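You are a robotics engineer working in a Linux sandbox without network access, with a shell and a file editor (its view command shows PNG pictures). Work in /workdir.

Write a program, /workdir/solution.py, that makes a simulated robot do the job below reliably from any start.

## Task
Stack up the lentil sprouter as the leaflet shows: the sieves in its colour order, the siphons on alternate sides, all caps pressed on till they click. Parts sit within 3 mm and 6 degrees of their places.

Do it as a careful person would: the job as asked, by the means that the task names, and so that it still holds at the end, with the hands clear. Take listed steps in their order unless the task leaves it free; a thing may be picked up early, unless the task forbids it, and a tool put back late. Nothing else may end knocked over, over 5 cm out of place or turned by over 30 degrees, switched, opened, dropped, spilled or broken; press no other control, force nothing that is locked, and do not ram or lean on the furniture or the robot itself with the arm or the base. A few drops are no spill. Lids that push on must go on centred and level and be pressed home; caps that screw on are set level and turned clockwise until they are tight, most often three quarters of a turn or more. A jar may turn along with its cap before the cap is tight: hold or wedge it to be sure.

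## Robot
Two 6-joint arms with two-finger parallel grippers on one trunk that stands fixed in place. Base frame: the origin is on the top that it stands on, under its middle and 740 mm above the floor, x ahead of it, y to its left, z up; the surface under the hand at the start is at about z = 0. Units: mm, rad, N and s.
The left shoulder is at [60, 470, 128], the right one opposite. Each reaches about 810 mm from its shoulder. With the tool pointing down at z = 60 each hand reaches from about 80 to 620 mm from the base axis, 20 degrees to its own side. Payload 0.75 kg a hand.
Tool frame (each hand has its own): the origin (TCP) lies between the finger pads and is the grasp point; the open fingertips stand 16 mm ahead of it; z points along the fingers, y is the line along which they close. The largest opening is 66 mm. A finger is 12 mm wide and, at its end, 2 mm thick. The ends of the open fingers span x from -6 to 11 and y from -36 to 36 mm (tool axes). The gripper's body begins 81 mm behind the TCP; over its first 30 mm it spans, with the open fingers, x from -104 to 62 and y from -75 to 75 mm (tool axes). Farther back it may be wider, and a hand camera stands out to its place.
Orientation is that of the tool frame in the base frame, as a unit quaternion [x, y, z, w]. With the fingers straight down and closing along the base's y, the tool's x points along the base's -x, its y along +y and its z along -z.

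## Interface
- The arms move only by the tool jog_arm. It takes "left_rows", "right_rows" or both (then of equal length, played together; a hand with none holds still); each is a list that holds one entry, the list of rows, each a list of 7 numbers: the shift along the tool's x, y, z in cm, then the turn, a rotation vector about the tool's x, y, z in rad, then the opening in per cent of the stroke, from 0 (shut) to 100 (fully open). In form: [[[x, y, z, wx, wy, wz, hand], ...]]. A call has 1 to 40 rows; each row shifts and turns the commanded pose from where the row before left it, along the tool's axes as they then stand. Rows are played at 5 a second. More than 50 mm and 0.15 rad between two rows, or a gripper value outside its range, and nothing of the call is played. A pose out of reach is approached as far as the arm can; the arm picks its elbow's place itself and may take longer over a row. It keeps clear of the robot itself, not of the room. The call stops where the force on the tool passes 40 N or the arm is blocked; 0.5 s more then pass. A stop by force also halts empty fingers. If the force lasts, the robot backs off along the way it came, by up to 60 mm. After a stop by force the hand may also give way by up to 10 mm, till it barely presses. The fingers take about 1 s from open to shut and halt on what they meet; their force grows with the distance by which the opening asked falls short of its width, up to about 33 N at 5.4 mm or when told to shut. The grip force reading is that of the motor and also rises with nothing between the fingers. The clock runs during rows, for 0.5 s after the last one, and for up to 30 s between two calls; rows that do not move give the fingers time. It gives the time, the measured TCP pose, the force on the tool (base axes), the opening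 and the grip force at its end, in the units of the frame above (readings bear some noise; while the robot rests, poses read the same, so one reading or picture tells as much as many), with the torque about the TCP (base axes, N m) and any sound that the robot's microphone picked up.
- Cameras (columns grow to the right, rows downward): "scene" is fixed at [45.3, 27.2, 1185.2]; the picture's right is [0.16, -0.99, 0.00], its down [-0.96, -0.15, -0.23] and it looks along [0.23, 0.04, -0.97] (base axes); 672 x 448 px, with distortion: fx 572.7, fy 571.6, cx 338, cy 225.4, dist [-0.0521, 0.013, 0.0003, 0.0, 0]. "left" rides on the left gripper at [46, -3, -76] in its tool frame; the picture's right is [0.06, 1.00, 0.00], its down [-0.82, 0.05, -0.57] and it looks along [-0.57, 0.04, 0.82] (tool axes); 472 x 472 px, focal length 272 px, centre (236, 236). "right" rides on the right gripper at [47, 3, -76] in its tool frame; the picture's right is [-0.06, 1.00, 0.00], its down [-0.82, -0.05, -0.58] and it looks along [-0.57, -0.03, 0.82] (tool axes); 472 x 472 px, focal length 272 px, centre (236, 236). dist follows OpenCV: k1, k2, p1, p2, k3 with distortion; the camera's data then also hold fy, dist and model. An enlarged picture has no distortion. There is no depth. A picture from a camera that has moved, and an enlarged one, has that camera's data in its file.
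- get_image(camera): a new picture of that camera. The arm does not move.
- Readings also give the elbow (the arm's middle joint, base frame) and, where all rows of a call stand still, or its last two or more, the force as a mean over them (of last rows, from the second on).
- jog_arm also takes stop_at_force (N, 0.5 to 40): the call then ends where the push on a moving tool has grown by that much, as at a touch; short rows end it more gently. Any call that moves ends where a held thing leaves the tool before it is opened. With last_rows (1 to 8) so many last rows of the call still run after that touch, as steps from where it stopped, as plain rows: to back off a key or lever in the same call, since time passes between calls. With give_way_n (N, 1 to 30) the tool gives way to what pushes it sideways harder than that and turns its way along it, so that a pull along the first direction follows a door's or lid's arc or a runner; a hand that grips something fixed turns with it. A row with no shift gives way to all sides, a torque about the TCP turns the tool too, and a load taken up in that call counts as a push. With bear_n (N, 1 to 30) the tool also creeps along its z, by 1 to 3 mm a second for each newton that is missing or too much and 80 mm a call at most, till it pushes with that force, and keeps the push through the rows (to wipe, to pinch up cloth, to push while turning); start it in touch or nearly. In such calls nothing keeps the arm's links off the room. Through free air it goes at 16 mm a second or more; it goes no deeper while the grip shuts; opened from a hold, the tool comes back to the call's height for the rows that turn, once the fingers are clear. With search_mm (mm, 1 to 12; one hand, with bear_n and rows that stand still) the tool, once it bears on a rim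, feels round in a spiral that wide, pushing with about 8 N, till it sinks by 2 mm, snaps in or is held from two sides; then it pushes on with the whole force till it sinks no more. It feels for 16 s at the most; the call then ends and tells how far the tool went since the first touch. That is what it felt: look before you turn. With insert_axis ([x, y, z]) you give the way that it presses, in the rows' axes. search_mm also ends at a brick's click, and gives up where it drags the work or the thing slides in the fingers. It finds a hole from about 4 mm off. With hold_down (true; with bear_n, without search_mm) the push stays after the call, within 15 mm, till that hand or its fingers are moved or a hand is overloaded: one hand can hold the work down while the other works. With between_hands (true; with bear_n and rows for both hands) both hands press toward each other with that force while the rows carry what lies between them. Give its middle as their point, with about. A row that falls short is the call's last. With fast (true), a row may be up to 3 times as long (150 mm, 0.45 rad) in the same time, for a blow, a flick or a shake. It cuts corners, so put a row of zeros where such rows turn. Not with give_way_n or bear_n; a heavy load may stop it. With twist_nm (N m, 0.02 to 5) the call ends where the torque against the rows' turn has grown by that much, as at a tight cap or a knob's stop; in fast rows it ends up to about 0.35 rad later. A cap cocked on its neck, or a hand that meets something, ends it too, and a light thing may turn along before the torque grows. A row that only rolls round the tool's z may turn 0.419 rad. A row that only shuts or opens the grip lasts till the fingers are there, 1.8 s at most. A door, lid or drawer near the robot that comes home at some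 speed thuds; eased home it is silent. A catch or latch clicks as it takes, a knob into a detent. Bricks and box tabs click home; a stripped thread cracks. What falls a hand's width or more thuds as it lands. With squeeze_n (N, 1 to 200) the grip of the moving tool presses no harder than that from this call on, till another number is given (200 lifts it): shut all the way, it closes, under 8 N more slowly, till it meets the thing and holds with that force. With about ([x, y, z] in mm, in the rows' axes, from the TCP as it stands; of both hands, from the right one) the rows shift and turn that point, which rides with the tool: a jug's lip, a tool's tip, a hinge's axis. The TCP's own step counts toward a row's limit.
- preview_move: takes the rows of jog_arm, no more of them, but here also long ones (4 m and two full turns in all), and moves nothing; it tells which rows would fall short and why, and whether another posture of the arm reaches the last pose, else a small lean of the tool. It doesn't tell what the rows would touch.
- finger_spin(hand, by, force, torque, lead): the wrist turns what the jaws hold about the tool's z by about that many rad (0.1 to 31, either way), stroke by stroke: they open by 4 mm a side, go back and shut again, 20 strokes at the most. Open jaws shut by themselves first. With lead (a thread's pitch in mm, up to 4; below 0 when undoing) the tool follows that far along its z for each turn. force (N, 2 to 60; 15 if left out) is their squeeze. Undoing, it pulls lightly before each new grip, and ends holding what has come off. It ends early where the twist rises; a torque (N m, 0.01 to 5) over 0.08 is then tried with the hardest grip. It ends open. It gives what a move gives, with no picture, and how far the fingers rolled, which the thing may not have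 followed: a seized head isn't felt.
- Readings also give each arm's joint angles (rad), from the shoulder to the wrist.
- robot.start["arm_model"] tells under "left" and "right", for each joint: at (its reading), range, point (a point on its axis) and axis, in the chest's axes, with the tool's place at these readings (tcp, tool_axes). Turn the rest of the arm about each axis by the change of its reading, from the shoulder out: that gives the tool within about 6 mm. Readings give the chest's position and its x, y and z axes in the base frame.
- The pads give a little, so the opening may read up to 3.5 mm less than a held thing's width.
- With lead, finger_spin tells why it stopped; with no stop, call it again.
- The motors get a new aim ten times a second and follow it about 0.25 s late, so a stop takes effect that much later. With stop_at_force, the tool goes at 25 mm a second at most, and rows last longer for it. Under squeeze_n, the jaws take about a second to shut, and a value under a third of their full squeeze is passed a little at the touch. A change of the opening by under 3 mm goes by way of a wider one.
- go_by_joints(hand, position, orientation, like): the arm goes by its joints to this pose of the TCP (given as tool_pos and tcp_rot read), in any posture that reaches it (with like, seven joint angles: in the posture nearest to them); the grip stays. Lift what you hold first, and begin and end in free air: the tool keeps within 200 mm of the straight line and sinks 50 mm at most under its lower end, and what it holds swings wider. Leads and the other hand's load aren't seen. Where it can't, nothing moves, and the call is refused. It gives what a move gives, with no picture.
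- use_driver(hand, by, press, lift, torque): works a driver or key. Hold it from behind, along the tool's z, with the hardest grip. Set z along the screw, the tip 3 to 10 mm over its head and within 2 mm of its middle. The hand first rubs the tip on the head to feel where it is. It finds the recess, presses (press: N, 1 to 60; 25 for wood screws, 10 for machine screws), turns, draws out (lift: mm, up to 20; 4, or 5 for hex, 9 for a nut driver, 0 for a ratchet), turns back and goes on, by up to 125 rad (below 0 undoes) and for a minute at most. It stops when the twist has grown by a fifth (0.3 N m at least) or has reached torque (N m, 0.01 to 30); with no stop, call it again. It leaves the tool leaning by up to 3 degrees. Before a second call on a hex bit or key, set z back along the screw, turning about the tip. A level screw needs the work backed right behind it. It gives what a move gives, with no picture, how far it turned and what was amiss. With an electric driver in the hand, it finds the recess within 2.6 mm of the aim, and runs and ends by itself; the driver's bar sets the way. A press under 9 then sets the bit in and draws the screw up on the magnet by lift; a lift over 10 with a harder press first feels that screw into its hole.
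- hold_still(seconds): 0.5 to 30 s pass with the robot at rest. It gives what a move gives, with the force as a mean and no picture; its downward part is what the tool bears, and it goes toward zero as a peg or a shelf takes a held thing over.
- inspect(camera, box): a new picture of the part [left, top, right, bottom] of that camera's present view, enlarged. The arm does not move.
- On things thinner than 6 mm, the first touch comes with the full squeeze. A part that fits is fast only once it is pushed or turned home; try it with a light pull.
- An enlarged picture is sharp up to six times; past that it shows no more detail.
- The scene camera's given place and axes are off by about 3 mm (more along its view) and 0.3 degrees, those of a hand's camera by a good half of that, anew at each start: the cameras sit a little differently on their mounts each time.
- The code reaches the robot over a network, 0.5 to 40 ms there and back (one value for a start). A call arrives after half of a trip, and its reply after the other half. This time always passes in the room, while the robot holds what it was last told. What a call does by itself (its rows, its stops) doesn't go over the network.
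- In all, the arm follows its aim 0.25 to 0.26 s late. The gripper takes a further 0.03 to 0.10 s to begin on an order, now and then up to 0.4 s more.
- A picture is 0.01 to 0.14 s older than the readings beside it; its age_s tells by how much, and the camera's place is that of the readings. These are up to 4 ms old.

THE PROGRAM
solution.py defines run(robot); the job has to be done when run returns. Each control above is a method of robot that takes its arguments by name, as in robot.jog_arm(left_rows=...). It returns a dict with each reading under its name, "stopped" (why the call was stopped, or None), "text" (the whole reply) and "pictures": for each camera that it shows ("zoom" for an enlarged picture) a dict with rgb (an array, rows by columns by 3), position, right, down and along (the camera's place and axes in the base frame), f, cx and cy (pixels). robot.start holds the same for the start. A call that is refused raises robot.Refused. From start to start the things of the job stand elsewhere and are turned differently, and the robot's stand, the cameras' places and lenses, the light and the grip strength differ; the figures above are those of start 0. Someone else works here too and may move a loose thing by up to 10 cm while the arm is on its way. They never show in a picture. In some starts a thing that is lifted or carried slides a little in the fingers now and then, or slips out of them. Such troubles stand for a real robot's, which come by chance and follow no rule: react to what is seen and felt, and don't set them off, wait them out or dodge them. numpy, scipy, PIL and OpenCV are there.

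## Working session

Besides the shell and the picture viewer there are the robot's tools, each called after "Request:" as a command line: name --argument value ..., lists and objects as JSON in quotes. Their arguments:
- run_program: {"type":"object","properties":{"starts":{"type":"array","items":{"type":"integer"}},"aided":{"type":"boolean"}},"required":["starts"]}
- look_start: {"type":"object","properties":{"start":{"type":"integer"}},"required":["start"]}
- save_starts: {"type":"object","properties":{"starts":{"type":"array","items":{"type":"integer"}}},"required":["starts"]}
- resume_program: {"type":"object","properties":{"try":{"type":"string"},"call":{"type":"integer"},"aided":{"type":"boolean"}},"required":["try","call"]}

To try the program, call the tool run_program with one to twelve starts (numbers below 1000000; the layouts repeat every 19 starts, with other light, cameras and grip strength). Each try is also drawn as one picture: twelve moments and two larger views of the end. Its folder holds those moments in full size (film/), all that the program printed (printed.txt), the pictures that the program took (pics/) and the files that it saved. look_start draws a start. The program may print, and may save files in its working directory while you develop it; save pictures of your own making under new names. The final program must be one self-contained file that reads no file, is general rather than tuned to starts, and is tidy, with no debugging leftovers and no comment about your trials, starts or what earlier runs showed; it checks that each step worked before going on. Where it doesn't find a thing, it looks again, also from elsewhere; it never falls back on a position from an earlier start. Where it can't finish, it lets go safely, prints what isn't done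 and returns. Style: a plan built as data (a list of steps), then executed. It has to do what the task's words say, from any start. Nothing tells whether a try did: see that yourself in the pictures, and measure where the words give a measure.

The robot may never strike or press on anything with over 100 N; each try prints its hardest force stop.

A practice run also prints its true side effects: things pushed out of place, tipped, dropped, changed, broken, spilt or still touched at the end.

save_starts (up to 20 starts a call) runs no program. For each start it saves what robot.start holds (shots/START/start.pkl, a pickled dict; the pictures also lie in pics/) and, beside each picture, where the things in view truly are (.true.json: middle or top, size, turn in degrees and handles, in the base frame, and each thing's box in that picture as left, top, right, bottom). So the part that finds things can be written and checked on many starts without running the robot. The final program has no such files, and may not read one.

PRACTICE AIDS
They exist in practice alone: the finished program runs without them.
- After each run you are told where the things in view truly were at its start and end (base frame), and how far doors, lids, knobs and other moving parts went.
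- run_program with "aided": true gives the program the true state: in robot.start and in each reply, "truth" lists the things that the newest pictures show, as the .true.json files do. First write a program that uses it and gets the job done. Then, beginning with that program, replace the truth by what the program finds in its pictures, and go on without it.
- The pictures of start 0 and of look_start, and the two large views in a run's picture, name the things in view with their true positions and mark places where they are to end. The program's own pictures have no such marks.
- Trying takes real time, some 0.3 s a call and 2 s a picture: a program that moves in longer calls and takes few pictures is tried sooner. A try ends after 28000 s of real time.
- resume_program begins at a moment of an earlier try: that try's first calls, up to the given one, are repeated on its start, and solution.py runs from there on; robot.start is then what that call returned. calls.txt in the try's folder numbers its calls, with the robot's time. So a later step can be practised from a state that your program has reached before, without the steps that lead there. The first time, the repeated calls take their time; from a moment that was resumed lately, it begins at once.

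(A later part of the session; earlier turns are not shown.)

View /workdir/view/last195.jpg

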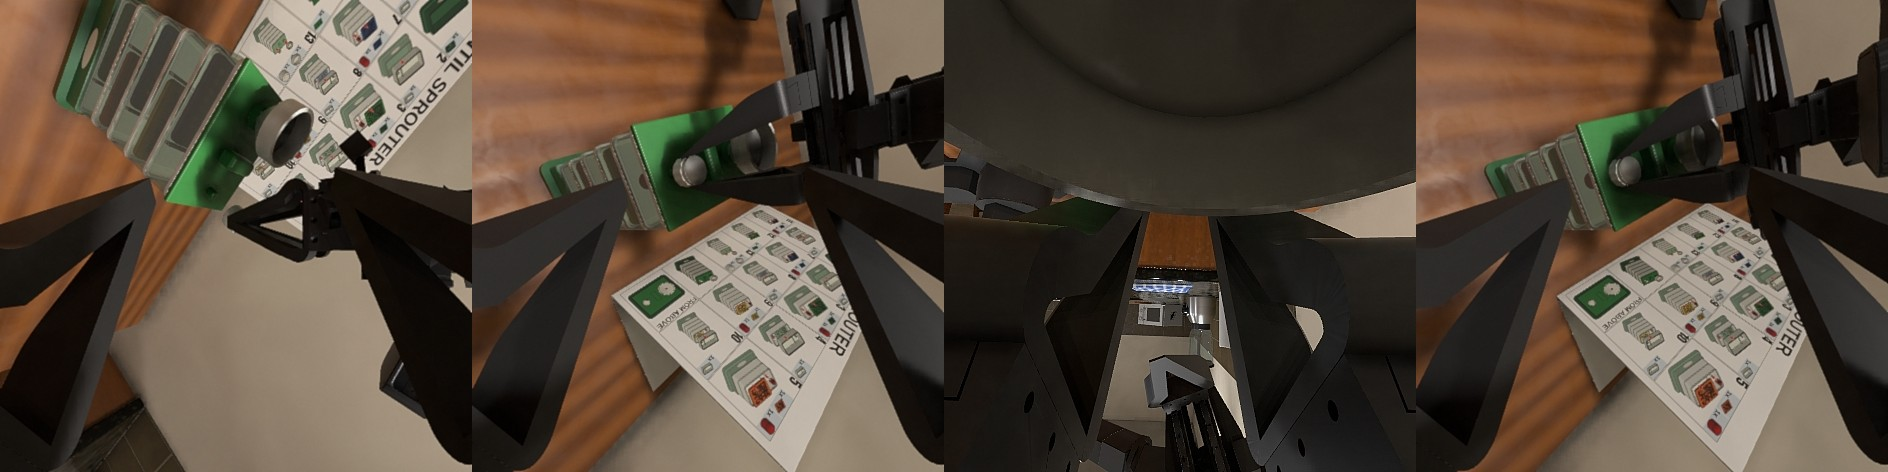

